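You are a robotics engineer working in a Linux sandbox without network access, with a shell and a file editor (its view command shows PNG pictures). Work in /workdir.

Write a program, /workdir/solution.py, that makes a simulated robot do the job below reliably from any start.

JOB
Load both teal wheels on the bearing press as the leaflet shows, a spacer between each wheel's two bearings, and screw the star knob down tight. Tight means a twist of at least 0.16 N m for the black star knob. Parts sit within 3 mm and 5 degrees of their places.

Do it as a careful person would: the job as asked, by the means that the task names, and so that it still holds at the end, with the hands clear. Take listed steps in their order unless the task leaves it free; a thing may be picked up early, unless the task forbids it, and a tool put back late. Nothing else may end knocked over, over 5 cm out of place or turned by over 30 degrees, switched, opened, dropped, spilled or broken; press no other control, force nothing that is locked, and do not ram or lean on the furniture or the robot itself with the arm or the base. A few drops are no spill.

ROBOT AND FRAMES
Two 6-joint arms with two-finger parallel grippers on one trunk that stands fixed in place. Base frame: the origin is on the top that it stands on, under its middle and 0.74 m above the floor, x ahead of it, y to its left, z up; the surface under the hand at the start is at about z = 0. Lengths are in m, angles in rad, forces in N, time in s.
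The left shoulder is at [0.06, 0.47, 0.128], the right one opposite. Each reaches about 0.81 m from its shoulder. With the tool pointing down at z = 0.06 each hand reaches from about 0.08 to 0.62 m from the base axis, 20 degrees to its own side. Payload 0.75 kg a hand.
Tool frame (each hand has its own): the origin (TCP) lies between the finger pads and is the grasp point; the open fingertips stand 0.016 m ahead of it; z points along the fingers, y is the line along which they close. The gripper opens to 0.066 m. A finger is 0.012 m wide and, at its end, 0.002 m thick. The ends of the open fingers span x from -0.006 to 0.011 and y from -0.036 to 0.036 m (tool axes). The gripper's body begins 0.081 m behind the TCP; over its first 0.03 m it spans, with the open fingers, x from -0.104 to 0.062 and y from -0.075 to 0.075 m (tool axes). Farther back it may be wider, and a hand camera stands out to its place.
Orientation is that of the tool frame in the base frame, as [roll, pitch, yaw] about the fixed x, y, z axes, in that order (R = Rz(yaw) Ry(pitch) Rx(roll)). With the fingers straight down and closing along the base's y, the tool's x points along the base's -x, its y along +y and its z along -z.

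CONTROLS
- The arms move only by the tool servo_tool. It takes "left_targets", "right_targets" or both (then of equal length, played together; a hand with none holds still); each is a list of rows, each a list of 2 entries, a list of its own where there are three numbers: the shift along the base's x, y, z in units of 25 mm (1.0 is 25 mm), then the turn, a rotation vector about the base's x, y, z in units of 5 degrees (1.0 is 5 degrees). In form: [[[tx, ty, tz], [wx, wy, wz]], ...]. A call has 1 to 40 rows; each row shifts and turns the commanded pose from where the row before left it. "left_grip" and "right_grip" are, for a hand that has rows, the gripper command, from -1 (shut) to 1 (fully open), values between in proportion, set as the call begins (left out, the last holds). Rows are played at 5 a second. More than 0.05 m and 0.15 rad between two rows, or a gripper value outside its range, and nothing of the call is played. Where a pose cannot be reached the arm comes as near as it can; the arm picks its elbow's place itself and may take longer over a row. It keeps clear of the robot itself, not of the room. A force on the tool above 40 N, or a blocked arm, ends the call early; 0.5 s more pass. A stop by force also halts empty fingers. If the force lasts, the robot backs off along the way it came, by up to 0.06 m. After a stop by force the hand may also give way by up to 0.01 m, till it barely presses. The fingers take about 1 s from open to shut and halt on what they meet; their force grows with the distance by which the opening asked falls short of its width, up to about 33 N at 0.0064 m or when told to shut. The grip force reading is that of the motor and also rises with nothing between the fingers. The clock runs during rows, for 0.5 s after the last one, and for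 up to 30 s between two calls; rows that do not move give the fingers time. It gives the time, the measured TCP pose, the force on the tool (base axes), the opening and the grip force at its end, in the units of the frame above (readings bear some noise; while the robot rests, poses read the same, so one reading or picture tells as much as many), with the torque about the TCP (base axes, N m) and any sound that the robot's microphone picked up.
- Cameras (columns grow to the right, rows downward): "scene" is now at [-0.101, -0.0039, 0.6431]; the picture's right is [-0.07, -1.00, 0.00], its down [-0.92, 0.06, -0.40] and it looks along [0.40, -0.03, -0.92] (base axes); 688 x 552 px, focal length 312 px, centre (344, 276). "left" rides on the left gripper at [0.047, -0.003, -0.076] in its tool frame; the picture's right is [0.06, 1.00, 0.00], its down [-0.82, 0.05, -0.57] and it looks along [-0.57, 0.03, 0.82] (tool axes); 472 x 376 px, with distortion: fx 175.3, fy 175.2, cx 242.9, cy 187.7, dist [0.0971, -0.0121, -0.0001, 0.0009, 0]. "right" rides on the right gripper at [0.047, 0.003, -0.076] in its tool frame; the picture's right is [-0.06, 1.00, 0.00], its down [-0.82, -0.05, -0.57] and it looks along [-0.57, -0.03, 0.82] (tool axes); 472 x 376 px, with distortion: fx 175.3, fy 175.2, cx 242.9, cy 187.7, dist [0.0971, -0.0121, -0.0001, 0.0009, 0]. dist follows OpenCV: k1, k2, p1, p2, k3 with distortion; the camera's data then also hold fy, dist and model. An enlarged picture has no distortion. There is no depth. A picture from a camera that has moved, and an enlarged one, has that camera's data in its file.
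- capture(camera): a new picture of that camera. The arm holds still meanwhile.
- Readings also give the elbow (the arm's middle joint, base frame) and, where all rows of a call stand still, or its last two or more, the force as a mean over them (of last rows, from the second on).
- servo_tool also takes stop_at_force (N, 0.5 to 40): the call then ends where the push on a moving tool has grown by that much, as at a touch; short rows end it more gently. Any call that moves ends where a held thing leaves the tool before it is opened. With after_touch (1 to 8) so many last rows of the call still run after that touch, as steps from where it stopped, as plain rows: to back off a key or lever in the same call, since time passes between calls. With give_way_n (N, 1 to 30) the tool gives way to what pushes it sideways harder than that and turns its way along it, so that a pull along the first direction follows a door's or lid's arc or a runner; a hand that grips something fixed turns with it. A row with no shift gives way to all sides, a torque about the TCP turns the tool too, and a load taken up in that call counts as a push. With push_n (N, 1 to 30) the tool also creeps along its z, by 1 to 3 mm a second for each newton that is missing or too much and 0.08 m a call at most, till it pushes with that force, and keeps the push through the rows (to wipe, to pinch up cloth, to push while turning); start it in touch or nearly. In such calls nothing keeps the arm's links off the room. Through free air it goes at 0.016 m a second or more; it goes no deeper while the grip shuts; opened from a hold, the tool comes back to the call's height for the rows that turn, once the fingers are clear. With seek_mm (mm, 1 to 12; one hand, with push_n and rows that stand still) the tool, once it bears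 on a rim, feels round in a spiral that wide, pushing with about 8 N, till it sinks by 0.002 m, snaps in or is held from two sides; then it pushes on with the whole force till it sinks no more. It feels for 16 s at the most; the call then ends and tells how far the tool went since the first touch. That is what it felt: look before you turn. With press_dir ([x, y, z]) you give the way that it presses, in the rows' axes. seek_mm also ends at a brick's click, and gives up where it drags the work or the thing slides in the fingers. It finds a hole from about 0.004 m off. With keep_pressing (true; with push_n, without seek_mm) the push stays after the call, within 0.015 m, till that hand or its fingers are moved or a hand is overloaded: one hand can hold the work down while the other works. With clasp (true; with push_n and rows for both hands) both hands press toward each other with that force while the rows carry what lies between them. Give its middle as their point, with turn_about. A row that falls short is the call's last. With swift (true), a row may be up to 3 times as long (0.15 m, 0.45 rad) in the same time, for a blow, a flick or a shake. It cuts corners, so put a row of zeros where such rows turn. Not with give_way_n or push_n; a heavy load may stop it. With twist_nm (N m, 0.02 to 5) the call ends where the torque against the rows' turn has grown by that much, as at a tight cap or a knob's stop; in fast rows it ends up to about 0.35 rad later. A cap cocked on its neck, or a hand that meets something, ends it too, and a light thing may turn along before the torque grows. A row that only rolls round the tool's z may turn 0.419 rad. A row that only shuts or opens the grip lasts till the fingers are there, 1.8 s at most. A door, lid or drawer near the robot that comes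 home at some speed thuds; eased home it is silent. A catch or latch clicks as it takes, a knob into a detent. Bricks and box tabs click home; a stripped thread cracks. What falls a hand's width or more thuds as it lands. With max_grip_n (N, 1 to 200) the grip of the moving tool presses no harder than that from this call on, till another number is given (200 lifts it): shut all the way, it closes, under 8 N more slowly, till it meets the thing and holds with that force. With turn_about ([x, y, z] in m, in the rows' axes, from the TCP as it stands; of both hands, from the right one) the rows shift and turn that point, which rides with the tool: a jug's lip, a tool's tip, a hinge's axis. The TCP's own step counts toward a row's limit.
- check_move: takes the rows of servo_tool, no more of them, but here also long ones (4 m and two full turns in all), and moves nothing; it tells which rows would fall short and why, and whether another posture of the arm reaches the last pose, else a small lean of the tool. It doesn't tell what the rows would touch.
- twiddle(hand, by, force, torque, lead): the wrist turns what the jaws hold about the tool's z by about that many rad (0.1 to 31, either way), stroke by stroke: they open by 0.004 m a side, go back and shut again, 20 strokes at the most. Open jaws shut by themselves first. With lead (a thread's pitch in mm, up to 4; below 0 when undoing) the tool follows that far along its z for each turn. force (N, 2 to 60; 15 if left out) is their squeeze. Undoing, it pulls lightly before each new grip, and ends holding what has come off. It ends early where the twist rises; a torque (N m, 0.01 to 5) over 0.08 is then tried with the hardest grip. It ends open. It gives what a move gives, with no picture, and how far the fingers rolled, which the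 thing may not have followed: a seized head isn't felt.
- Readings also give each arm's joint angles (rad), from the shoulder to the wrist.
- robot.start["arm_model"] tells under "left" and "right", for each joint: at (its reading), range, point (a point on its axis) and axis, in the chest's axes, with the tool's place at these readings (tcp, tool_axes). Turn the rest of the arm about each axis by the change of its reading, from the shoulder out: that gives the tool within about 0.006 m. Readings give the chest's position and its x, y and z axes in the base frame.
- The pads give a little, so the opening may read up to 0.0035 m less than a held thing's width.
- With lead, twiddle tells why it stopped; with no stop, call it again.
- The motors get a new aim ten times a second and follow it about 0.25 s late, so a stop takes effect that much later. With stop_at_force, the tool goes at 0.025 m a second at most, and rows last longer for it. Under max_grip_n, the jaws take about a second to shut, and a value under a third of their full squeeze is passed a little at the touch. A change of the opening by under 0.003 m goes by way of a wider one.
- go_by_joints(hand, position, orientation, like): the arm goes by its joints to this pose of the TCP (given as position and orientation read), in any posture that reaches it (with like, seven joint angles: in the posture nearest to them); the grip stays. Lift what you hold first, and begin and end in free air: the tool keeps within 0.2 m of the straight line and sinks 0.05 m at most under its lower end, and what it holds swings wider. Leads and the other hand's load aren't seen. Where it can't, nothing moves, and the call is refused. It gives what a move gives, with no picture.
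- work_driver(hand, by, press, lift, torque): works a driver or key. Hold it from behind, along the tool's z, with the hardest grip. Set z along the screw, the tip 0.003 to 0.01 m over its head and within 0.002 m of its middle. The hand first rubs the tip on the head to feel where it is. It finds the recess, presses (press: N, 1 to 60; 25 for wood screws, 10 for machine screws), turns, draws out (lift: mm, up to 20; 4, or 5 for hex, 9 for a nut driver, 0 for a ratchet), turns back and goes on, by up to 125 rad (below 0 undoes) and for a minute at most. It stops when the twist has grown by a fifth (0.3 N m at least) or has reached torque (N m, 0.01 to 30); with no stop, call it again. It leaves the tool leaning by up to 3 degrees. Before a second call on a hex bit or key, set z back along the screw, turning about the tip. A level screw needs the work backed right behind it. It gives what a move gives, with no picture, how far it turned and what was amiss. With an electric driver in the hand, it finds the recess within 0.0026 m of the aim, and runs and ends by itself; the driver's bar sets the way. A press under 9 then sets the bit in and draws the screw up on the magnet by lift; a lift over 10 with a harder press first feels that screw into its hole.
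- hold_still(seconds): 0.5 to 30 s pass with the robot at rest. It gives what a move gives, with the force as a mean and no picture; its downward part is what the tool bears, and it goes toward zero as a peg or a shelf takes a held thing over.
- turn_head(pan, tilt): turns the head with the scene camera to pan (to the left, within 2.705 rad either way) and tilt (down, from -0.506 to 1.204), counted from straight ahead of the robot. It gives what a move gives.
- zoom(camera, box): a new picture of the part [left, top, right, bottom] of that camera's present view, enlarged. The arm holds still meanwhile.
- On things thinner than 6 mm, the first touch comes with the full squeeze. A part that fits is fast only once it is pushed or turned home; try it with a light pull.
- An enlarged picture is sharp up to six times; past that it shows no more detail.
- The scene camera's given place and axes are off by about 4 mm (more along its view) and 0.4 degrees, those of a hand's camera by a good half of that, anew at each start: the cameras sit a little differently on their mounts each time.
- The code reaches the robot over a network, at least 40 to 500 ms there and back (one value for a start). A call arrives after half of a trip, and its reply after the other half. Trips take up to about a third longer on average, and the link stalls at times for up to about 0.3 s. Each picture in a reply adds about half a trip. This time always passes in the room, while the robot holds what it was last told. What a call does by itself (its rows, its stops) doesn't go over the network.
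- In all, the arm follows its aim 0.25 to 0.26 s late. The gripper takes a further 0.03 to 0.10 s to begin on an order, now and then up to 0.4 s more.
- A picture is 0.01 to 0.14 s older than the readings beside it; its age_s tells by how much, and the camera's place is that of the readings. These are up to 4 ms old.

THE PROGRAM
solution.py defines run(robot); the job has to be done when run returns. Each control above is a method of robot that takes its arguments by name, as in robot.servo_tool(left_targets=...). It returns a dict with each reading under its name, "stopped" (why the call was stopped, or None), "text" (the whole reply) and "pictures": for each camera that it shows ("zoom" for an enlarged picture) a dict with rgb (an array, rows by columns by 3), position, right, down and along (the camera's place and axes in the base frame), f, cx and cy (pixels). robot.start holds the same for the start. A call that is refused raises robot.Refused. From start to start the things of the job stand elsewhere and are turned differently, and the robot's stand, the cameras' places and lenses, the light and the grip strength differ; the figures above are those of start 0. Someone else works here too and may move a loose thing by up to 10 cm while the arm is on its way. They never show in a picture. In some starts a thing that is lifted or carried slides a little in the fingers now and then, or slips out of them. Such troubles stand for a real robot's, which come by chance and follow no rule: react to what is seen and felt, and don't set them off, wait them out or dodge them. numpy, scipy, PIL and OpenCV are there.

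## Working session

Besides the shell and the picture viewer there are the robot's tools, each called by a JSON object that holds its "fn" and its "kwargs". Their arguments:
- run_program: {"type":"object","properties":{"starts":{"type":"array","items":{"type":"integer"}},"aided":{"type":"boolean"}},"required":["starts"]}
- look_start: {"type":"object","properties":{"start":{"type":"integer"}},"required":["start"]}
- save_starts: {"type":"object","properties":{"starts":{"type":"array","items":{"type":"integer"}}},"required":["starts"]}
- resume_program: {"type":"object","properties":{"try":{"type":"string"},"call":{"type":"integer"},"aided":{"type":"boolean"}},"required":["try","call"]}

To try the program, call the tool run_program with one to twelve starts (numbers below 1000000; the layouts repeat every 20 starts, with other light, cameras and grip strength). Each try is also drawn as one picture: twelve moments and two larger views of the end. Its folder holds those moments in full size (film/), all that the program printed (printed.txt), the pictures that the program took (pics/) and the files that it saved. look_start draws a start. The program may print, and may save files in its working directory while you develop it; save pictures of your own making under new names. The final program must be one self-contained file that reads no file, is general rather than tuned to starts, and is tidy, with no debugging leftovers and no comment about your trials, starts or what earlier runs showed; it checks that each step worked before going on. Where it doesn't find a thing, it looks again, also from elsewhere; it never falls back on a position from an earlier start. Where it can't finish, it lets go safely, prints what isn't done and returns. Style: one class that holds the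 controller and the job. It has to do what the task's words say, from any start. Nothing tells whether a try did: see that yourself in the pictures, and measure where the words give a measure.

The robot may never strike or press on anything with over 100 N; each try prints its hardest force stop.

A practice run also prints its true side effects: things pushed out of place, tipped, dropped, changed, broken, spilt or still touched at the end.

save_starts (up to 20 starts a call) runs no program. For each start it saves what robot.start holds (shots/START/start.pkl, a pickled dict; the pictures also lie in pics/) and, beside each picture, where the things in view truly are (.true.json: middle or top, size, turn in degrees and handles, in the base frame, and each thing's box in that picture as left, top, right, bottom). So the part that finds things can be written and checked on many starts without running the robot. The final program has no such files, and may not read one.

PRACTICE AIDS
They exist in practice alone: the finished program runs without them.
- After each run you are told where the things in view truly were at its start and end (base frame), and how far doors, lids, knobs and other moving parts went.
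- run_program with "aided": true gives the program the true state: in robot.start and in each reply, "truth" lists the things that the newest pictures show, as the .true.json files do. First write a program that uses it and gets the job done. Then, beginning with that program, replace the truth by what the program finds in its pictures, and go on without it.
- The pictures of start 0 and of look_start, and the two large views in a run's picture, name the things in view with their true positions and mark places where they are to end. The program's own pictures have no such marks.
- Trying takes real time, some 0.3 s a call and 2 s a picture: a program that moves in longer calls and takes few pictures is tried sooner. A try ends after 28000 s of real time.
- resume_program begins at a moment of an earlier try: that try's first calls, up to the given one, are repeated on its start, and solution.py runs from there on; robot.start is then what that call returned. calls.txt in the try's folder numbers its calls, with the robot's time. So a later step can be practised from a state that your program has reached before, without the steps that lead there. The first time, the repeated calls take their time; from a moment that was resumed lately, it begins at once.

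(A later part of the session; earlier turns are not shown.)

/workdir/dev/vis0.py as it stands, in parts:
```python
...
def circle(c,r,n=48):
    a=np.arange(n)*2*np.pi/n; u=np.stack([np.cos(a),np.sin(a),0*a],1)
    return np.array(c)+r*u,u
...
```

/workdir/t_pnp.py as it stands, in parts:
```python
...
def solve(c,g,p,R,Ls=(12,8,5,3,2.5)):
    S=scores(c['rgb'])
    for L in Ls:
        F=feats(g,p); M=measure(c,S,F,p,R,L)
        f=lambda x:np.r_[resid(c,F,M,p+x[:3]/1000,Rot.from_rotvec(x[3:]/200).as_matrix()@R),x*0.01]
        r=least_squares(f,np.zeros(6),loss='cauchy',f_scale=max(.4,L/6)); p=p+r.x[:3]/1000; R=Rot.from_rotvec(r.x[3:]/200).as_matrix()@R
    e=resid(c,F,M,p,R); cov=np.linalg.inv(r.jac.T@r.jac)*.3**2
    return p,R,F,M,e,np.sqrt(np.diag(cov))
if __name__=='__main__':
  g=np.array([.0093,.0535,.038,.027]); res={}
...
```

View /workdir/m.png

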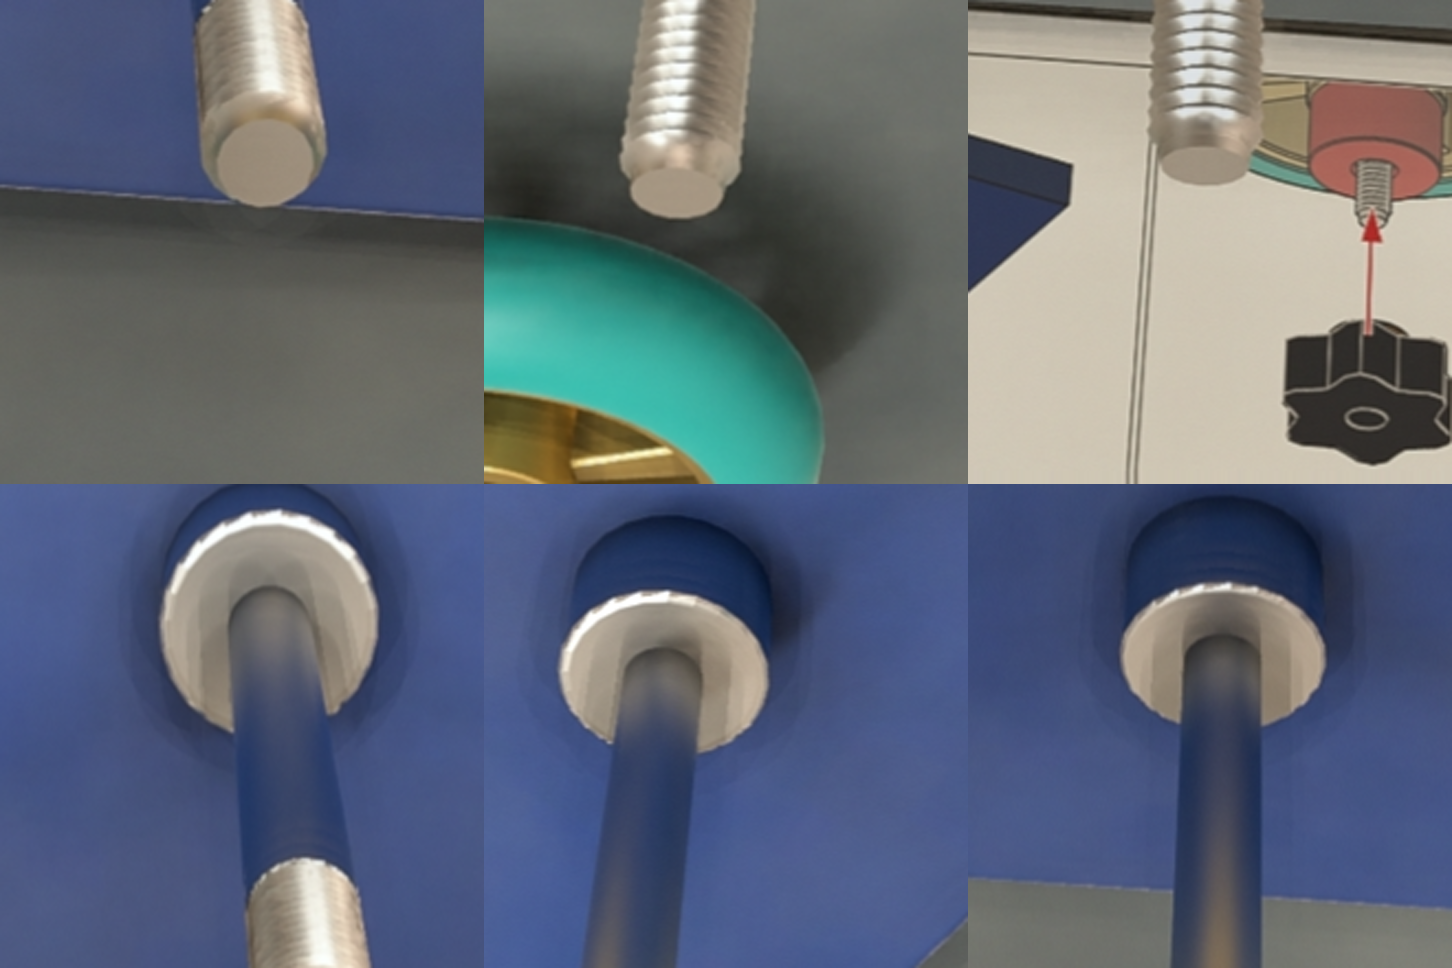

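```bash
cd /workdir; cat > src/a_head.py <<'EOF'
"""Loads two wheels, with their bearings, spacers and drifts, on the bearing press and tightens the knob.

The hands lean so that their cameras look straight down through the hole of the part they hold.
Each part is centred on the rod's tip by sight, led down the rod and checked where it comes to lie.
"""
import cv2
import numpy as np
from scipy import ndimage
from scipy.spatial.transform import Rotation

MM = 1e-3
DEG = np.pi / 180
UP = np.array([0.0, 0.0, 1.0])
HANDS = ("left", "right")
JOINTS = [0, 1, 3, 4, 5, 6]  # the arm's joints that move

# Colour weights: an edge is where the weighted colour drops on the way out of a shape.
LIGHT = np.array([0.5, 0.5, 0.5])
BLUE = np.array([-1.0, 0.0, 1.0])
RED = np.array([1.0, -1.0, 0.0])

# Radius and height of the parts, m.
RADIUS = {"bearing": 11 * MM, "spacer": 6.25 * MM, "wheel": 54 * MM, "drift": 14.4 * MM, "knob": 18.5 * MM}
HEIGHT = {"bearing": 7 * MM, "spacer": 10 * MM, "wheel": 24 * MM, "drift": 14 * MM, "knob": 16 * MM}
ROD = 88 * MM  # from the press's collar to the rod's tip

FINGERTIP = np.array([2.7, 0.0, 15.3]) * MM  # middle between the fingers' ends, tool axes
LEAN = 27 * DEG  # at this lean the hand's camera stands straight above the fingertips
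TAKE_UP = np.array([8, 34, 19, 8, 8, 8]) * 1e-3  # a little more than each joint's play by friction, rad


def unit(v):
    return v / np.linalg.norm(v, axis=-1, keepdims=True)


def flat(v):
    return v * [1, 1, 0]


def turn(vector):
    return cv2.Rodrigues(np.asarray(vector, float))[0]


def turn_of(rot):
    return Rotation.from_matrix(rot).as_rotvec()


def turn_onto(a, b):
    """The least rotation that takes the unit vector a to b."""
    axis = np.cross(a, b)
    return turn(axis * np.arctan2(np.linalg.norm(axis), a @ b) / max(np.linalg.norm(axis), 1e-12))


def angle(a, b):
    return np.arccos(np.clip(a @ b, -1, 1))


def heading(azimuth):
    return np.array([np.cos(azimuth), np.sin(azimuth), 0.0])


def tool_axes(azimuth, lean):
    """Fingers down, the camera's side towards the azimuth, the wrist leaning away from it."""
    x = np.cos(lean) * heading(azimuth) + np.sin(lean) * UP
    z = np.sin(lean) * heading(azimuth) - np.cos(lean) * UP
    return np.stack([x, np.cross(z, x), z], axis=1)


def project(view, points):
    seen = (points - view["eye"]) @ view["axes"]
    xy = seen[..., :2] / np.maximum(seen[..., 2:], 1e-3)
    r2 = np.minimum((xy ** 2).sum(-1, keepdims=True), 4)
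    return view["centre"] + view["f"] * xy * (1 + r2 * (view["dist"][0] + r2 * view["dist"][1]))


def sample(image, pixels):
    u, v = np.moveaxis(pixels.astype(np.float32), -1, 0)
    return cv2.remap(image, u, v, cv2.INTER_LINEAR, borderMode=cv2.BORDER_REPLICATE)


def in_picture(view, pixels):
    return ((pixels > 2) & (pixels < np.array(view["image"].shape[1::-1]) - 3)).all(-1)


def arc(radius, z, colour, count=48, start=0.0, sweep=2 * np.pi):
    """Edge points (place, direction, colour) round a part's axis; lengths in mm."""
    a = start + (np.arange(count) + 0.5) * sweep / count
    out = np.stack([np.cos(a), np.sin(a), 0 * a], axis=1)
    return np.hstack([(radius * out + z * UP) * MM, np.cross(UP, out), np.tile(colour, (count, 1))])


def line(a, b, colour, count):
    """Edge points from a to b (mm), the shape lying to the left."""
    a, b = np.asarray(a, float), np.asarray(b, float)
    places = a + np.linspace(0.12, 0.88, count)[:, None] * (b - a)
    return np.hstack([places * MM, np.tile(unit(b - a), (count, 1)), np.tile(colour, (count, 1))])


EOF
cat > src/b_motion.py <<'EOF'
class WheelPress:
    """Controller and job. A pose is (position, axes); a part's pose is that of the middle of its top."""

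    def __init__(self, robot):
        self.robot = robot
        self.state = robot.start
        self.scene = robot.start["pictures"]["scene"]
        self.level = {hand: np.eye(3) for hand in HANDS}  # turns the tool's axes as read into the true ones
        self.shift = {hand: np.zeros(3) for hand in HANDS}  # from the TCP as read to the true one
        self.sag = {hand: np.array([0, 0, -12, 0, 0, 0]) * 1e-3 for hand in HANDS}  # joints' command less reading
        self.arm, self.mount, self.aim, self.goal = {}, {}, {}, {}
        for hand in HANDS:
            model = robot.start["arm_model"][hand]
            chest = np.array(robot.start["chest position"])
            self.arm[hand] = {
                "at": np.array(model["at"])[JOINTS],
                "range": np.array(model["range"])[JOINTS],
                "point": np.array(model["point"])[JOINTS] + chest,
                "axis": unit(np.array(model["axis"])[JOINTS]),
                "tcp": np.array(model["tcp"]) + chest,
                "axes": turn(turn_of(np.array(model["tool_axes"]).T)),
            }
            place, axes = self.reading(hand)
            eye, eye_axes = self.camera_pose(robot.start["pictures"][hand])
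            self.mount[hand] = {"told": axes.T @ (eye - place), "eye": axes.T @ (eye - place), "axes": axes.T @ eye_axes}
            self.aim[hand] = self.joints(hand)
            self.goal[hand] = self.pose(hand)

    # ---------------------------------------------------------------- kinematics

    def call(self, name, **arguments):
        reply = getattr(self.robot, name)(**arguments)
        if "left_position" in reply:
            self.state = reply
        return reply

    def reading(self, hand):
        return (np.array(self.state[hand + "_position"]),
                Rotation.from_euler("xyz", self.state[hand + "_orientation"]).as_matrix())

    def pose(self, hand):
        place, axes = self.reading(hand)
        return place + self.shift[hand], self.level[hand] @ axes

    def gap(self, hand):
        return self.state[hand + "_finger_gap"]

    def shoulder(self, hand):
        return self.arm[hand]["point"][1]

    def forward(self, hand, joints):
        """The tool's pose as it would be read at these joint angles, and the arm's Jacobian."""
        arm = self.arm[hand]
        rot, move, axes, points = np.eye(3), np.zeros(3), [], []
        for axis, point, change in zip(arm["axis"], arm["point"], joints - arm["at"]):
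            axes.append(rot @ axis)
            points.append(rot @ point + move)
            step = turn(axis * change)
            move, rot = move + rot @ (point - step @ point), rot @ step
        place = rot @ arm["tcp"] + move
        return place, rot @ arm["axes"], np.hstack([np.cross(axes, place - np.array(points)), axes]).T

    def inverse(self, hand, place, axes, joints):
        """Joint angles near the given ones for a pose as read, and how far they miss it."""
        joints = np.array(joints, float)
        for _ in range(30):
            here, here_axes, jacobian = self.forward(hand, joints)
            miss = np.r_[place - here, turn_of(axes @ here_axes.T)]
            if np.abs(miss).max() < 1e-6:
                break
            step = np.linalg.solve(jacobian.T @ jacobian + 1e-6 * np.eye(6), jacobian.T @ miss)
            joints += step * min(1, 0.5 / np.abs(step).max())
        return joints, np.abs(miss).max()

    def joints(self, hand):
        return self.inverse(hand, *self.reading(hand), np.array(self.state[hand + "_joint angles"])[JOINTS])[0]

    def posture(self, hand, place, axes, near=None):
        """Joint angles for a true pose, with the wrist unflipped; None where the arm can't take it."""
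        place, axes = place - self.shift[hand], self.level[hand].T @ axes
        arm = self.arm[hand]
        if near is None:
            out = flat(place - 0.2 * axes[:, 2] - self.shoulder(hand))
            swing = np.arctan2(out[1], out[0])
            roll = np.angle(np.exp(1j * (np.arctan2(-axes[1, 0], -axes[0, 0]) - swing)))
            near = np.array([swing, 0.3, 1.2, 0, 1.6, -roll])
            near[[0, 5]] *= arm["axis"][0, 2]
        joints, miss = self.inverse(hand, place, axes, near)
        inside = (joints > arm["range"][:, 0] + 0.06) & (joints < arm["range"][:, 1] - 0.06)
        return joints if miss < 1e-4 and inside.all() else None

    # ---------------------------------------------------------------- motion

    def play(self, hand, path, heights=None, gap=None, **options):
        """Sends the command through a list of joint angles; heights, if given, replace the path's own."""
        place, axes, _ = self.forward(hand, self.aim[hand])
        rows = []
        for index, joints in enumerate(path):
            new_place, new_axes, _ = self.forward(hand, joints)
            if heights is not None and index < len(heights):
                new_place[2] = heights[index]
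            rows.append([((new_place - place) / 0.025).tolist(), (turn_of(new_axes @ axes.T) / (5 * DEG)).tolist()])
            place, axes = new_place, new_axes
        if gap is not None:
            options[hand + "_grip"] = float(np.clip(gap / 0.033 - 1, -1, 1))
        for first in range(0, len(rows), 40):
            reply = self.call("servo_tool", **{hand + "_targets": rows[first:first + 40]}, **options)
            if reply["stopped"]:
                self.aim[hand] = self.joints(hand) + self.sag[hand]
                self.goal[hand] = self.pose(hand)
                return False
        self.aim[hand] = path[-1]
        return True

    def sweep(self, hand, start, end, step):
        """An eased path between two postures, and heights that change evenly along it."""
        poses = [self.forward(hand, joints) for joints in np.linspace(start, end, 9)]
        length = 8 * max(max(np.linalg.norm(b[0] - a[0]) / step, np.linalg.norm(turn_of(b[1] @ a[1].T)) / 0.12)
                         for a, b in zip(poses, poses[1:]))
        count = int(length) + 2
        pace = np.r_[0.5, np.ones(count - 2), 0.5]
        share = np.cumsum(pace) / pace.sum()
        return [start + s * (end - start) for s in share], poses[0][0][2] + share * (poses[-1][0][2] - poses[0][0][2])

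    def approach(self, hand, place, axes=None, step=0.035, gap=None):
        """One move to a pose. Every joint ends it turning as in a descent, so friction always acts alike."""
        axes = self.goal[hand][1] if axes is None else axes
        small_turn = np.linalg.norm(turn_of(axes @ self.goal[hand][1].T)) < 0.3
        small_move = np.linalg.norm(place - self.goal[hand][0]) < 0.12
        joints = self.posture(hand, place, axes, self.aim[hand] if small_turn and small_move else None)
        if joints is None:
            raise RuntimeError("a pose is out of the arm's reach")
        descent = np.linalg.solve(self.forward(hand, joints)[2], [0, 0, -1, 0, 0, 0])
        back = TAKE_UP * np.where(descent > -0.2, 1, -1)
        end = joints + self.sag[hand]
        path, heights = self.sweep(hand, self.aim[hand], end - back, step)
        self.goal[hand] = (place, axes)
        if not self.play(hand, path + [end - back, end - 0.3 * back, end, end], heights, gap):
            raise RuntimeError("the arm was stopped on its way")
        return joints

    def move(self, hand, place, axes=None, within=1.5 * MM, **options):
        """Goes to a pose, learning the joints' sag, till the TCP reads near enough."""
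        for _ in range(4):
            joints = self.approach(hand, place, axes, **options)
            self.sag[hand] += np.clip(joints - self.joints(hand), -0.03, 0.03)
            if np.linalg.norm(self.pose(hand)[0] - place) < within:
                break

    def glide(self, hand, way, speed, **options):
        """A straight move on from the last goal. Returns how far along its way the tool fell short."""
        place, axes = self.goal[hand]
        before, joints, path = self.pose(hand)[0], self.aim[hand] - self.sag[hand], []
        count = int(np.linalg.norm(way) / (0.2 * speed)) + 1
        for index in range(1, count + 1):
            joints = self.posture(hand, place + way * index / count, axes, joints)
            if joints is None:
                raise RuntimeError("a pose is out of the arm's reach")
            path.append(joints + self.sag[hand])
        self.goal[hand] = (place + way, axes)
        self.play(hand, path + path[-1:], **options)
        return (before + way - self.pose(hand)[0]) @ unit(way)

    def grip(self, hand, gap, **options):
        self.play(hand, [self.aim[hand]] * 4, gap=gap, **options)

EOF
cat > src/c_vision.py <<'EOF'
    # ---------------------------------------------------------------- seeing

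    @staticmethod
    def camera_pose(picture):
        axes = np.stack([picture["right"], picture["down"], picture["along"]], axis=1)
        return np.array(picture["position"], float), turn(turn_of(axes))

    def view_of(self, camera, picture, tool=None):
        """A picture with its camera's true pose; that of a hand also tells the tool's pose."""
        eye, axes = self.camera_pose(picture)
        if camera in HANDS:
            mount = self.mount[camera]
            if tool is None:
                read = axes @ mount["axes"].T
                tool = eye - read @ mount["told"] + self.shift[camera], self.level[camera] @ read
            eye, axes = tool[0] + tool[1] @ mount["eye"], tool[1] @ mount["axes"]
        return {"picture": picture, "image": picture["rgb"].astype(np.float32) / 255, "eye": eye, "axes": axes,
                "tool": tool, "f": picture["f"], "centre": np.array([picture["cx"], picture["cy"]]) - 0.5,
                "dist": picture.get("dist", (0, 0))}

    def look(self, camera, point, radius):
        """An enlarged picture of all within a radius of a point."""
        if camera in HANDS:
            whole = self.view_of(camera, self.robot.start["pictures"][camera], self.pose(camera))
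        else:
            whole = self.view_of(camera, self.scene)
        size = np.array(whole["image"].shape[1::-1])
        across = whole["axes"].T[:2] * radius
        corners = project(whole, point + np.vstack([across, -across]))
        half = size / 2 * np.clip((np.ptp(corners, axis=0) / size).max(), 1 / 6, 0.9)
        middle = np.clip(corners.mean(0), half, size - half)
        reply = self.call("zoom", camera=camera, box=np.r_[middle - half, middle + half].tolist())
        return self.view_of(camera, reply["pictures"]["zoom"])

    @staticmethod
    def outline(kind, eye):
        """The edges that a thing shows to an eye at this place in its own frame."""
        facing = np.arctan2(eye[1], eye[0])
        if kind == "bearing":
            return np.vstack([arc(9.0, 0, BLUE), arc(6.0, 0, -BLUE, 36)])
        if kind == "spacer":
            return np.vstack([arc(6.2, -0.3, LIGHT), arc(4.1, -0.4, -LIGHT, 36)])
        if kind == "wheel":
            return np.vstack([arc(40.0, -0.4, RED, 64), arc(16.0, 0, LIGHT, 32)])
        if kind == "collar":
            return arc(10.6, -0.2, -BLUE)
        if kind == "tip":
            return np.vstack([arc(3.1, 0, LIGHT, 24, facing + 1.9, 2 * np.pi - 3.8)])

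    @staticmethod
    def find_edges(view, points, tangents, colours, reach):
        """For each model point: pixels to the best edge across it, its strength, and pixels per metre."""
        pixels = project(view, points)
        slopes = np.stack([(project(view, points + 1e-5 * e) - pixels) / 1e-5 for e in np.eye(3)], axis=-1)
        along = unit(np.einsum("nij,nj->ni", slopes, tangents))
        out = along[:, ::-1] * [-1, 1]
        steps = np.arange(-reach - 1, reach + 1.01, 0.5)
        track = pixels[:, None] + steps[None, :, None] * out[:, None]
        profile = sum(sample(view["image"], track + side * along[:, None]) for side in (-1.5, 0, 1.5)) / 3
        drop = -2 * ndimage.gaussian_filter1d(np.einsum("nsc,nc->ns", profile, colours), 1.6, axis=1, order=1,
                                              mode="nearest")
        peaks = (drop[:, 2:-2] >= drop[:, 1:-3]) & (drop[:, 2:-2] > drop[:, 3:-1])
        merit = peaks * drop[:, 2:-2] * (1 - 0.3 * (steps[2:-2] / reach) ** 2)
        best, row = merit.argmax(1) + 2, np.arange(len(points))
        a, b, c = drop[row, best - 1], drop[row, best], drop[row, best + 1]
        offset = steps[best] + np.clip(0.25 * (a - c) / np.minimum(a - 2 * b + c, -1e-9), -0.25, 0.25)
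        return offset, b * (merit.max(1) > 0) * in_picture(view, pixels), np.einsum("ni,nij->nj", out, slopes)

    def fit(self, view, shape, place, axes, reach=12, loose=(5, 5, 5), tilt=10, twist=0.1, faint=0.03):
        """Draws a shape's edges onto those in a picture. Loose (mm), tilt and twist (degrees) say how
        far it may be from the given pose. Returns the pose and the share of its edges that were found."""
        spread = np.r_[np.array(loose) * MM, tilt * DEG, tilt * DEG, twist * DEG]
        moved, start = np.zeros(6), axes
        for reach in [max(2, round(reach * share)) for share in (1, 0.7, 0.45, 0.3, 0.15, 0)]:
            edges = self.outline(shape, axes.T @ (view["eye"] - place)) if isinstance(shape, str) else shape
            levers = edges[:, :3] @ axes.T
            offset, strength, slope = self.find_edges(view, place + levers, edges[:, 3:6] @ axes.T, edges[:, 6:], reach)
            effect = np.hstack([slope, np.cross(levers, slope) @ start]) * spread
            step = np.zeros(6)
            for width in reach * np.array([1.6, 1.0, 0.7, 0.5]):
                weight = np.clip(strength / faint, 0, 1) ** 2 * np.clip(1 - ((offset - effect @ step) / width) ** 2, 0, 1) ** 2
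                noise = reach / 2
                step = np.linalg.solve(effect.T @ (effect * weight[:, None]) + noise ** 2 * np.eye(6),
                                       effect.T @ (weight * offset) - noise ** 2 * moved)
            moved += step
            place = place + (step * spread)[:3]
            axes = turn(start @ (step * spread)[3:]) @ axes
        return place, axes, np.mean((strength > 0.5 * faint) & (np.abs(offset - effect @ step) < 1))

    def search(self, view, kind, around, span):
        """Places at the height of a point, and within a span of it, that look like a thing's top; best first."""
        colour, on, off, blur = PATTERN[kind]
        cell = blur * MM
        pad = int(max(off) * MM / cell) + 2
        ticks = [np.arange(-int(s / cell) - pad, int(s / cell) + pad + 1) * cell for s in np.broadcast_to(span, 2)]
        grid = around + np.stack(np.meshgrid(*ticks, [0.0], indexing="ij"), axis=-1)[:, :, 0]
        pixels = project(view, grid)
        scale = view["f"] * cell / np.linalg.norm(view["eye"] - around)
        top = sample(cv2.GaussianBlur(view["image"], (0, 0), max(0.5 * scale, 0.3)), pixels)
        top = np.log(top.mean(-1) + 0.08) if colour is None else top @ colour / (top.mean(-1) + 0.15)
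        top = top.astype(np.float32)
        top[~in_picture(view, pixels)] = np.nan

        def ring(radius, direction):
            i, j = pad + np.round(radius * MM / cell * heading(direction)[:2]).astype(int)
            return top[i:i + top.shape[0] - 2 * pad, j:j + top.shape[1] - 2 * pad]

        sign = -1 if kind == "knob" else 1
        contrasts = [np.min([sign * (ring(on, a) - ring(radius, a)) for radius in off], axis=0)
                     for a in np.arange(16) * np.pi / 8]
        score = np.sort(np.nan_to_num(contrasts), axis=0)[3:10].mean(0)
        peaks = np.argwhere((score == ndimage.maximum_filter(score, 2 * int(on * MM / cell) + 1)) & (score > 0.05))
        peaks = sorted(peaks, key=lambda ij: -score[tuple(ij)])
        return [(grid[i + pad, j + pad], score[i, j]) for i, j in peaks]

    def calibrate_camera(self, hand):
        """Finds where the hand's camera truly sits, from the open fingertips in its picture."""
        place, axes = self.pose(hand)
        view = self.look(hand, place + axes @ FINGERTIP, 0.04)
        y = self.gap(hand) / 2 / MM - 0.2
        corners = np.array([[11.1, y + 7.6, 0.3], [7.55, y + 2.2, 15.3], [7.55, y, 15.3], [-2.15, y, 15.3], [-6.9, y + 1.3, 0.3]])
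        pairs = [(0, 1), (2, 3), (3, 4)]
        edges = np.vstack([line(corners[a], corners[b], -LIGHT, 14) for a, b in pairs]
                          + [line(corners[b] * [1, -1, 1], corners[a] * [1, -1, 1], -LIGHT, 14) for a, b in pairs])
        place, axes = view["tool"]
        found, _, share = self.fit(view, edges, place, axes, reach=30, loose=(4, 4, 4), tilt=0.05, faint=0.015)
        if share > 0.6:
            self.mount[hand]["eye"] = self.mount[hand]["eye"] - axes.T @ (found - place)
        return share > 0.6

EOF
python3 - <<'EOF'
s=open('/workdir/src/a_head.py').read()
s=s.replace("FINGERTIP =","""# How a thing's top looks from above: colour (None: lightness), a radius that has it, radii that lack it, grain; mm.
PATTERN = {
    "bearing": (BLUE, 7.5, (10.2, 4.8), 0.6),
    "spacer": (None, 5.1, (7.6, 2.8), 0.5),
    "wheel": (-RED, 47, (37, 64), 2.0),
    "drift": (RED, 9, (24,), 1.5),
    "knob": (None, 11, (27,), 1.5),
    "collar": (-BLUE, 8, (13.5, 20), 1.0),
    "tip": (None, 2.0, (5.2,), 0.4),
}

FINGERTIP =""",1)
open('/workdir/src/a_head.py','w').write(s)
EOF
cat > dev/devtail.py <<'EOF'

import pickle, traceback
np.set_printoptions(precision=2, suppress=True, linewidth=200)
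class Dev(WheelPress):
    def __init__(s,robot):
        s.log=[('start',{},robot.start)]; s.fits=[]; s.tag=None; s.truth={}
        WheelPress.__init__(s,robot)
    def call(s,name,**k):
        r=WheelPress.call(s,name,**k); r['tag']=s.tag; r['goal']=dict(s.goal); r['aim']=dict(s.aim)
        if 'pictures' in r:
            for p in r['pictures'].values(): p['n']=len(s.log)
        s.log.append((name,k,r))
        if r.get('stopped'): print('  [%d] STOP'%(len(s.log)-1),name,r['stopped'])
        return r
    def fit(s,view,shape,place,axes,**k):
        o=WheelPress.fit(s,view,shape,place,axes,**k)
        s.fits.append(dict(n=view['picture'].get('n',0),view={a:b for a,b in view.items() if a not in('image','picture')},shape=shape,guess=(place,axes),k=k,out=o,tag=s.tag))
        return o
    def say(s,*a): print('[%d %.0fs]'%(len(s.log)-1,s.state['time']),*a)
    def true(s,word): return [np.array(t['centre'][:2]+[t['foot_top_z'][1]]) for t in s.robot.start['truth'] if word in t['name']]
    def save(s):
        for n,k,r in s.log[1:]:
            for p in r.get('pictures',{}).values():
                if 'rgb' in p: p['png']=cv2.imencode('.png',p.pop('rgb')[...,::-1])[1]
        pickle.dump(dict(log=s.log,fits=s.fits),open('log.pkl','wb'))
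def run(robot):
    g=Dev(robot)
    try: experiment(g)
    except Exception: traceback.print_exc(); print(traceback.format_exc())
    g.save()
    print(' \n'*1200)
EOF
cat > dev/x1.py <<'EOF'
def experiment(g):
    for h,s in(('left',1),('right',-1)):
        g.move(h,np.array([.33,.44*s,.24]),tool_axes(0.4*s+0,LEAN) if 0 else tool_axes(-0.6*s,LEAN),within=.02)
    g.tag='tiles'
    for x in(.17,.40):
        for y in(-.32,0,.32): g.look('scene',np.array([x,y,.02]),.15)
    tip=g.true('bearing press')[0]
    for h,s in(('left',1),('right',-1)):
        g.tag='cal'
        b=sorted(g.true('sealed'),key=lambda p:-s*p[1])[1]
        out=b-g.shoulder(h); az=np.arctan2(out[1],out[0])+0.5*s
        R=tool_axes(az,LEAN); up=R.T@UP; G=FINGERTIP+up*6*MM
        g.move(h,b-R@G+[0,0,.06]-heading(az)*.055,R,within=.004)
        g.say(h,'q',g.joints(h),'cal',g.calibrate_camera(h),g.fits[-1]['out'][2],(g.mount[h]['eye']-g.mount[h]['told'])*1000)
        g.tag='far'
        v=g.look(h,b,.04); c=g.search(v,'bearing',b,.025); g.say([(p*1000,sc) for p,sc in c[:2]])
        p,A,sh=g.fit(v,'bearing',c[0][0],np.eye(3),loose=(10,10,10)); g.say('far',(p-b)*1000,A[:2,2]/DEG,sh)
        g.level[h]=turn_onto(A[:,2],UP)@g.level[h]
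        p=v['tool'][0]+turn_onto(A[:,2],UP)@(p-v['tool'][0]); g.say((p-b)*1000)
        g.shift[h]+=b-p; g.goal[h]=g.pose(h); p=b
        g.move(h,p-R@G+[0,0,.02],R,gap=.036)
        g.tag='near'
        v=g.look(h,p,.02); p,A,sh=g.fit(v,'bearing',p,np.eye(3),reach=25,tilt=1); g.say('near',(p-b)*1000,A[:2,2]/DEG,sh,'pose err',(g.pose(h)[0]-g.goal[h][0])*1000)
        g.move(h,p-R@G,R,within=.0008)
        v=g.look(h,p,.02); p,A,sh=g.fit(v,'bearing',p,np.eye(3),reach=25,tilt=1); g.say('at',(p-b)*1000,'in tool',(v['tool'][1].T@(p-v['tool'][0])-G)*1000,sh)
        g.grip(h,0); g.tag='held'
        def held():
            P,Rr=g.pose(h); v=g.look(h,P+Rr@G,.016); P,Rr=v['tool']
            p,A,sh=g.fit(v,'bearing',P+Rr@G,np.eye(3),reach=25); g.say('held',(Rr.T@(p-P)-G)*1000,(Rr.T@A[:,2]-up)/DEG,round(sh,2),g.gap(h),g.state[h+'_grip_force']); return Rr.T@(p-P),v
        held()
        g.say('short',g.glide(h,UP*.035,.03)*1000); H,_=held()
        g.move(h,np.r_[g.goal[h][0][:2],.19],within=.02)
        out=tip-g.shoulder(h); az=np.arctan2(out[1],out[0])+0.5*s; R=tool_axes(az,LEAN)
        g.move(h,tip-R@H+[0,0,.05]-heading(az)*.05,R,within=.003); g.say('q',g.joints(h))
        g.tag='press'
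        v=g.look(h,tip-UP*ROD,.035); c=g.search(v,'collar',tip-UP*ROD,.025); g.say([(p*1000,sc) for p,sc in c[:2]])
        pc,A,sh=g.fit(v,'collar',c[0][0],np.eye(3),loose=(10,10,10)); g.say('collar',(pc-tip)*1000,A[:2,2]/DEG,sh)
        t0=pc+A[:,2]*ROD
        v=g.look(h,t0,.02); c=g.search(v,'tip',t0,.012); g.say([((p-tip)*1000,sc) for p,sc in c[:3]])
        t0=c[0][0]
        g.tag='over'
        for dz in(.035,.02,.012):
            g.move(h,t0-R@H+[0,0,dz],R,within=.0007); H,v=held()
        g.move(h,np.r_[g.goal[h][0][:2],.19],within=.02)
        g.move(h,np.array([.33,.44*s,.24]),tool_axes(-0.6*s,LEAN),within=.02)
EOF
cat > build.sh <<'EOF'
#!/bin/bash
cd /workdir
if [ -n "$1" ]; then cat src/[a-y]_*.py dev/devtail.py dev/$1.py > solution.py; else cat src/*.py > solution.py; fi
python3 -m py_compile solution.py
EOF
chmod +x build.sh; ./build.sh x1; cat > t5.py <<'EOF'
exec(open('solution.py').read())
class R: start=pickle.load(open('shots/0/start.pkl','rb'))
g=Dev(R)
for h,s in(('left',1),('right',-1)):
    for az in(-0.6*s,-1.2*s,0.6*s,3.14): print(h,az,g.posture(h,np.array([.33,.44*s,.24]),tool_axes(az,LEAN)))
    for d in(-.8,-.5,-.3,.3,.5,.8):
        out=np.array([.251,-.02,0])-g.shoulder(h); print(d,g.posture(h,np.array([.251,-.02,.14]),tool_axes(np.arctan2(out[1],out[0])+d,LEAN)))
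EOF
python3 t5.py
```

```text
left -0.6 [-0.11 -0.54  2.1   0.32  1.22  2.38]
left -1.2 [-0.23 -0.38  1.99  0.47  1.47  1.68]
left 0.6 [ 0.39 -0.49  2.07 -0.41  1.31 -2.09]
left 3.14 [0.08 0.01 1.59 0.04 2.01 0.09]
-0.8 [1.06 0.41 1.37 0.42 1.11 2.06]
-0.5 [1.1  0.34 1.47 0.32 0.95 2.41]
-0.3 [1.14 0.32 1.51 0.21 0.88 2.68]
0.3 [ 1.26  0.32  1.51 -0.21  0.88 -2.68]
0.5 [ 1.3   0.34  1.47 -0.32  0.95 -2.41]
0.8 [ 1.34  0.41  1.37 -0.42  1.11 -2.06]
right 0.6 [-0.11 -0.54  2.1   0.32  1.23  2.38]
right 1.2 [-0.23 -0.38  1.99  0.47  1.47  1.68]
right -0.6 [ 0.39 -0.49  2.07 -0.41  1.31 -2.09]
right 3.14 [0.08 0.01 1.59 0.04 2.01 0.09]
-0.8 [ 1.32  0.29  1.56 -0.44  1.05 -2.02]
-0.5 [ 1.27  0.23  1.65 -0.34  0.9  -2.38]
-0.3 [ 1.24  0.2   1.68 -0.22  0.83 -2.66]
0.3 [1.1  0.2  1.68 0.22 0.83 2.66]
0.5 [1.06 0.23 1.65 0.34 0.9  2.37]
0.8 [1.02 0.29 1.56 0.44 1.05 2.02]
```

{"fn": "run_program", "kwargs": {"starts": [0], "aided": true}}

```text
start 0: the program ran to its end; ended at 147 s after 76 calls; force stops 0; side effects: wp bearing is still touched; wp bearing is still touched; picture: runs/012_start0/film.png
truly, at the start (base frame, m): bearing press middle [0.251, -0.02, 0.071], turned -90.0 degrees; blue sealed bearing middle [0.206, 0.11, 0.026], turned -90.0 degrees; bearing spacer middle [0.206, 0.23, 0.027], turned -90.0 degrees; teal stunt wheel middle [0.331, 0.19, 0.042], turned -90.0 degrees; blue sealed bearing middle [0.206, 0.17, 0.026], turned -90.0 degrees; red press drift middle [0.179, 0.271, 0.019], turned -61.0 degrees; blue sealed bearing middle [0.206, -0.15, 0.026], turned -90.0 degrees; bearing spacer middle [0.206, -0.27, 0.027], turned -90.0 degrees; teal stunt wheel middle [0.331, -0.23, 0.042], turned -90.0 degrees; blue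 sealed bearing middle [0.206, -0.21, 0.026], turned -90.0 degrees; red press drift middle [0.108, -0.29, 0.007], turned 45.0 degrees; black star knob middle [0.281, -0.34, 0.026], turned -90.0 degrees; wheel press kit board middle [0.311, -0.02, 0.018], turned -90.0 degrees; wheel press leaflet middle [0.582, -0.056, 0.133], turned -91.0 degrees; threadlock dropper middle [0.326, -0.56, 0.039], turned 90.0 degrees; purple stunt peg middle [0.416, -0.56, 0.025], turned 90.0 degrees
truly, at the end (base frame, m): bearing press middle [0.251, -0.02, 0.071], turned -90.0 degrees; blue sealed bearing middle [0.346, 0.451, 0.231], turned -80.0 degrees; bearing spacer middle [0.206, 0.23, 0.027], turned -90.0 degrees; teal stunt wheel middle [0.331, 0.19, 0.042], turned -90.0 degrees; blue sealed bearing middle [0.206, 0.17, 0.026], turned -90.0 degrees; red press drift middle [0.179, 0.271, 0.019], turned -61.0 degrees; blue sealed bearing middle [0.333, -0.431, 0.229], turned -92.0 degrees; bearing spacer middle [0.206, -0.27, 0.027], turned -90.0 degrees; teal stunt wheel middle [0.331, -0.23, 0.042], turned -90.0 degrees; blue sealed bearing middle [0.206, -0.21, 0.026], turned -90.0 degrees; red press drift middle [0.108, -0.29, 0.007], turned 45.0 degrees; black star knob middle [0.281, -0.34, 0.026], turned -90.0 degrees; lube dropper middle [0.326, 0.51, 0.039], turned 90.0 degrees; teal stunt peg middle [0.416, 0.51, 0.025], turned 90.0 degrees; threadlock dropper middle [0.326, -0.56, 0.039], turned 90.0 degrees; paste pot middle [0.226, 0.515, 0.021], turned -100.0 degrees
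99 -2.24] 0.96 0.0207 32.7
[73 132s] held [ 0.43 -0.13 -0.09] [-5.26  1.98 -2.32] 0.98 0.0207 32.9
```

```bash
cd /workdir; grep -v '^ *$' runs/012_start0/printed.txt; cat > show.py <<'EOF'
"""show.py run cols width sel...   sel: tag or call number or a-b"""
import sys
src=''.join(open(f).read() for f in sorted(__import__('glob').glob('src/[a-y]_*.py'))); exec(src)
import pickle,glob
def load(run):
    D=pickle.load(open(glob.glob(f'runs/{run}*/log.pkl')[0],'rb'))
    for n,k,r in D['log'][1:]:
        for p in r.get('pictures',{}).values():
            if 'png' in p: p['rgb']=cv2.imdecode(p['png'],1)[...,::-1]
    return D
def pic(D,n): return list(D['log'][n][2]['pictures'].values())[0]
def view(D,f): return dict(f['view'],picture=pic(D,f['n']),image=pic(D,f['n'])['rgb'].astype(np.float32)/255)
def dots(im,v,shape,p,A,col,sc):
    E=WheelPress.outline(shape,A.T@(v['eye']-p)) if isinstance(shape,str) else shape
    for q in project(v,p+E[:,:3]@A.T): cv2.circle(im,tuple(np.round(((q+.5)*sc-.5)*16).astype(int)),14,col,-1,cv2.LINE_AA,4)
def tile(D,n,w,over=True,fits=None):
    im=np.ascontiguousarray(pic(D,n)['rgb'][...,::-1]); sc=w/im.shape[1]; im=cv2.resize(im,(w,int(w*.8)),interpolation=cv2.INTER_CUBIC if sc>1 else cv2.INTER_AREA); txt=''
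    for f in (D['fits'] if fits is None else fits):
        if f['n']==n and over:
            dots(im,f['view'],f['shape'],f['out'][0],f['out'][1],(0,255,0) if f['out'][2]>.5 else (255,0,255),sc); txt+=' %.2f'%f['out'][2]
    cv2.putText(im,f"{n} {D['log'][n][2].get('tag')}{txt[-25:]}",(3,13),0,.45,(0,255,255),1,cv2.LINE_AA); return im
def sheet(ims,cols,out='m.png'):
    ims=ims+[np.zeros_like(ims[0])]*(-len(ims)%cols); cv2.imwrite(out,np.vstack([np.hstack(ims[i:i+cols]) for i in range(0,len(ims),cols)]))
def select(D,sel):
    N=[i for i,(n,k,r) in enumerate(D['log']) if i and r.get('pictures')]; out=[]
    for s in sel:
        if s[0].isdigit(): a=s.split('-'); out+=[i for i in N if int(a[0])<=i<=int(a[-1])]
        else: out+=[i for i in N if s in str(D['log'][i][2].get('tag'))]
    return out
if __name__=='__main__':
    D=load(sys.argv[1]); sel=sys.argv[4:]; over='raw' not in sel
    sheet([tile(D,n,int(sys.argv[3]),over) for n in select(D,[s for s in sel if s!='raw'])],int(sys.argv[2]))
EOF
python3 show.py 012 4 400 10-42
```

```text
[12 29s] left q [ 1.47 -0.17  2.3  -0.48  0.74 -2.04] cal True 0.9404761904761905 [-1.59 -1.37  1.82]
[13 29s] [(array([210.2, 123.2,  29. ]), np.float32(0.9684839))]
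[13 29s] far [ 4.88 12.82 -1.82] [ 1.38 -1.68] 1.0
[13 29s] [ 6.47 10.88  0.51]
[16 34s] near [-0.52 -1.35 -0.39] [0.04 0.01] 1.0 pose err [ 0.67  0.1  -0.02]
[21 42s] at [-0.07 -1.16 -0.03] in tool [ 0.43 -0.89  0.08] 1.0
[23 44s] held [ 0.97 -0.05 -0.31] [ 1.18 -2.15  0.66] 0.8 0.0208 33.2
[24 46s] short 11.399999999999993
[25 46s] held [ 0.86 -0.02 -0.21] [-2.49 -1.41 -1.18] 0.92 0.0208 33.1
[27 51s] q [ 1.35  0.15  1.6  -0.3   1.07 -2.39]
[28 51s] [(array([247., -20.,  41.]), np.float32(0.3356077))]
[28 51s] collar [ -2.85  -2.21 -92.51] [0.43 0.78] 0.8541666666666666
[29 51s] [(array([-2.2 , -1.81, -4.52]), np.float32(0.4921562)), (array([-7.  ,  2.99, -4.52]), np.float32(0.39284062))]
[34 59s] held [ 0.83 -0.04 -0.13] [-2.34 -2.96 -1.04] 0.9 0.0208 33.3
[36 61s] held [ 0.84 -0.05 -0.13] [-2.31 -3.64 -0.99] 0.89 0.0208 32.7
[38 63s] held [ 0.85 -0.04 -0.14] [-1.64 -3.01 -0.72] 0.88 0.0208 33.0
[45 94s] right q [ 1.47 -0.28  2.41 -0.49  0.75 -2.  ] cal True 1.0 [-1.19 -0.15 -0.25]
[46 94s] [(array([ 200.6, -142.2,   29. ]), np.float32(1.0183331))]
[46 94s] far [-6.55  6.53  4.28] [-0.29 -0.82] 1.0
[46 94s] [-6.86  5.64  3.38]
[48 97s] near [ 0.3  -0.73 -0.52] [0.03 0.  ] 1.0 pose err [-1.15 -0.24 -0.39]
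[53 104s] at [-0.37 -0.57 -0.71] in tool [-0.54 -0.69  0.45] 1.0
[55 106s] held [ 0.51 -0.1  -0.38] [-8.1   2.35 -3.32] 0.9 0.0207 33.1
[56 108s] short 8.400000000000018
[57 108s] held [ 0.49 -0.11 -0.28] [-6.71  1.68 -2.87] 0.92 0.0207 32.6
[59 114s] q [ 1.39  0.04  1.73 -0.36  1.02 -2.28]
[60 114s] [(array([255., -20.,  41.]), np.float32(0.4954651))]
[60 114s] collar [  3.86  -0.15 -89.63] [-0.14  1.27] 0.8541666666666666
[61 114s] [(array([ 2.85, -0.59, -1.65]), np.float32(0.39036867)), (array([-2.35, -3.39, -1.65]), np.float32(0.2750873))]
[66 122s] held [ 0.44 -0.12 -0.11] [-5.29  2.27 -2.32] 0.96 0.0207 33.1
[71 129s] held [ 0.43 -0.13 -0.08] [-5.05  1.99 -2.24] 0.96 0.0207 32.7
[73 132s] held [ 0.43 -0.13 -0.09] [-5.26  1.98 -2.32] 0.98 0.0207 32.9
```

View /workdir/m.png

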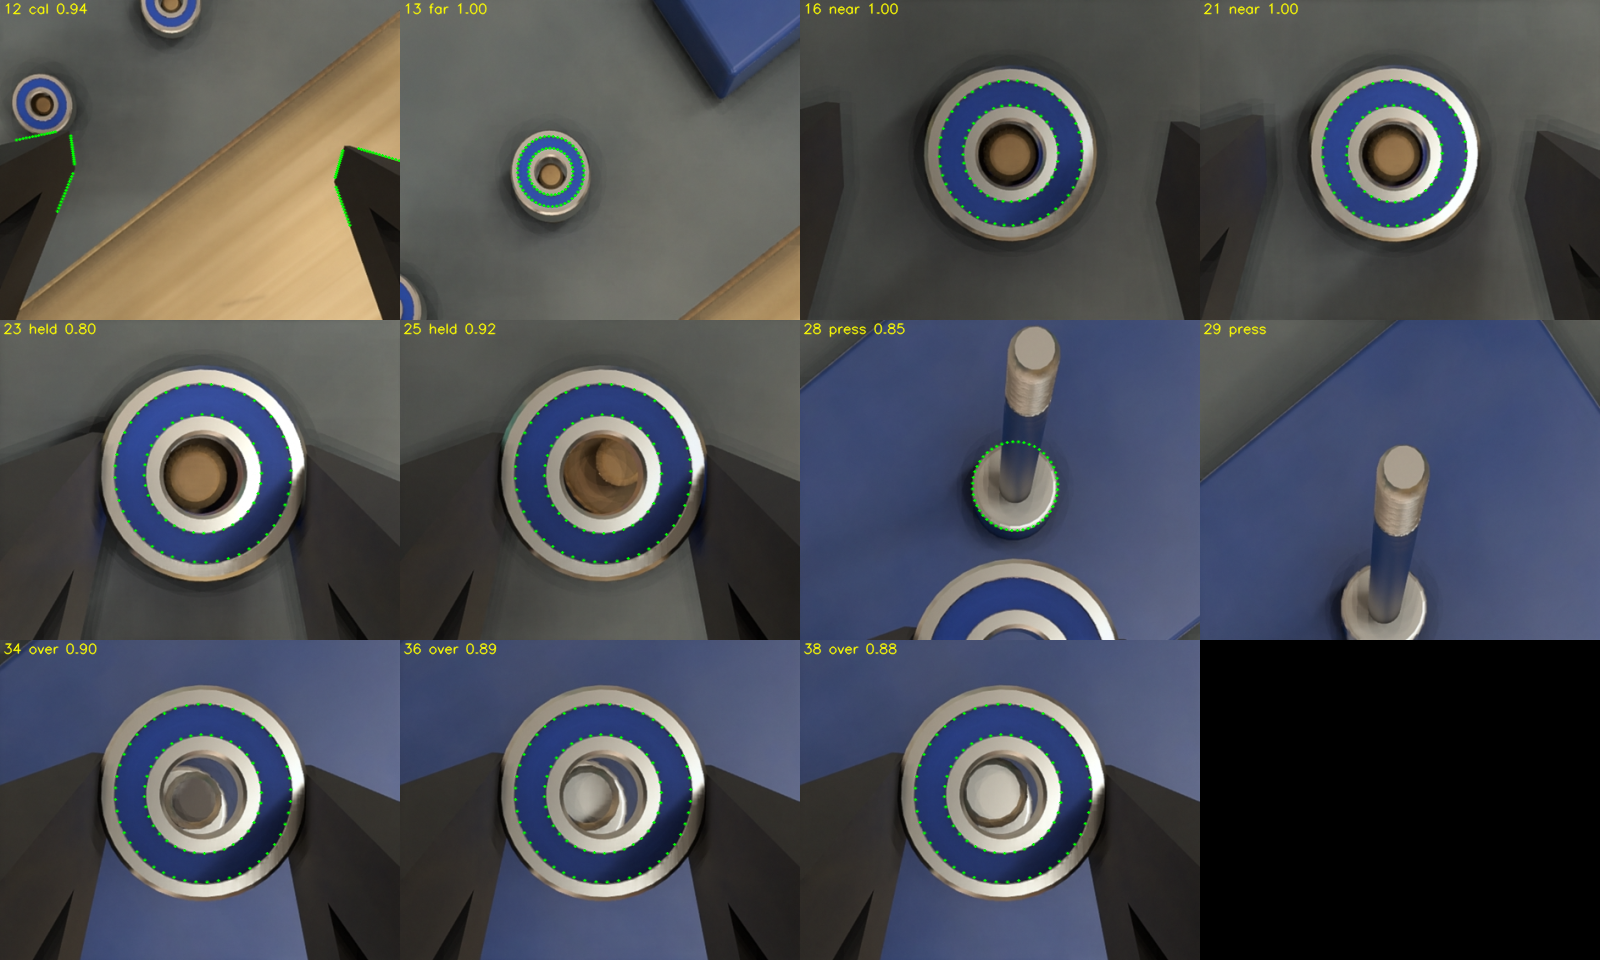

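```bash
cd /workdir; python3 - <<'EOF'
from show import *
D=load('012')
ims=[]
for n in select(D,['over']):
    f=[f for f in D['fits'] if f['n']==n][0]; u=project(f['view'],f['out'][0])
    ims.append(cv2.resize(cv2.getRectSubPix(np.ascontiguousarray(pic(D,n)['rgb'][...,::-1]),(130,130),tuple(map(float,u))),(260,260),interpolation=cv2.INTER_CUBIC))
a=np.hstack(ims); t=[tile(D,n,520) for n in select(D,['tiles'])]
cv2.imwrite('m.png',np.vstack([a,np.hstack(t[3:][::-1]),np.hstack(t[:3][::-1])]))
print([pic(D,n)['f'] for n in select(D,['tiles'])])
EOF
```

```text
[1264.4, 1249.7, 1233.6, 1431.5, 1416.8, 1401.1]
```

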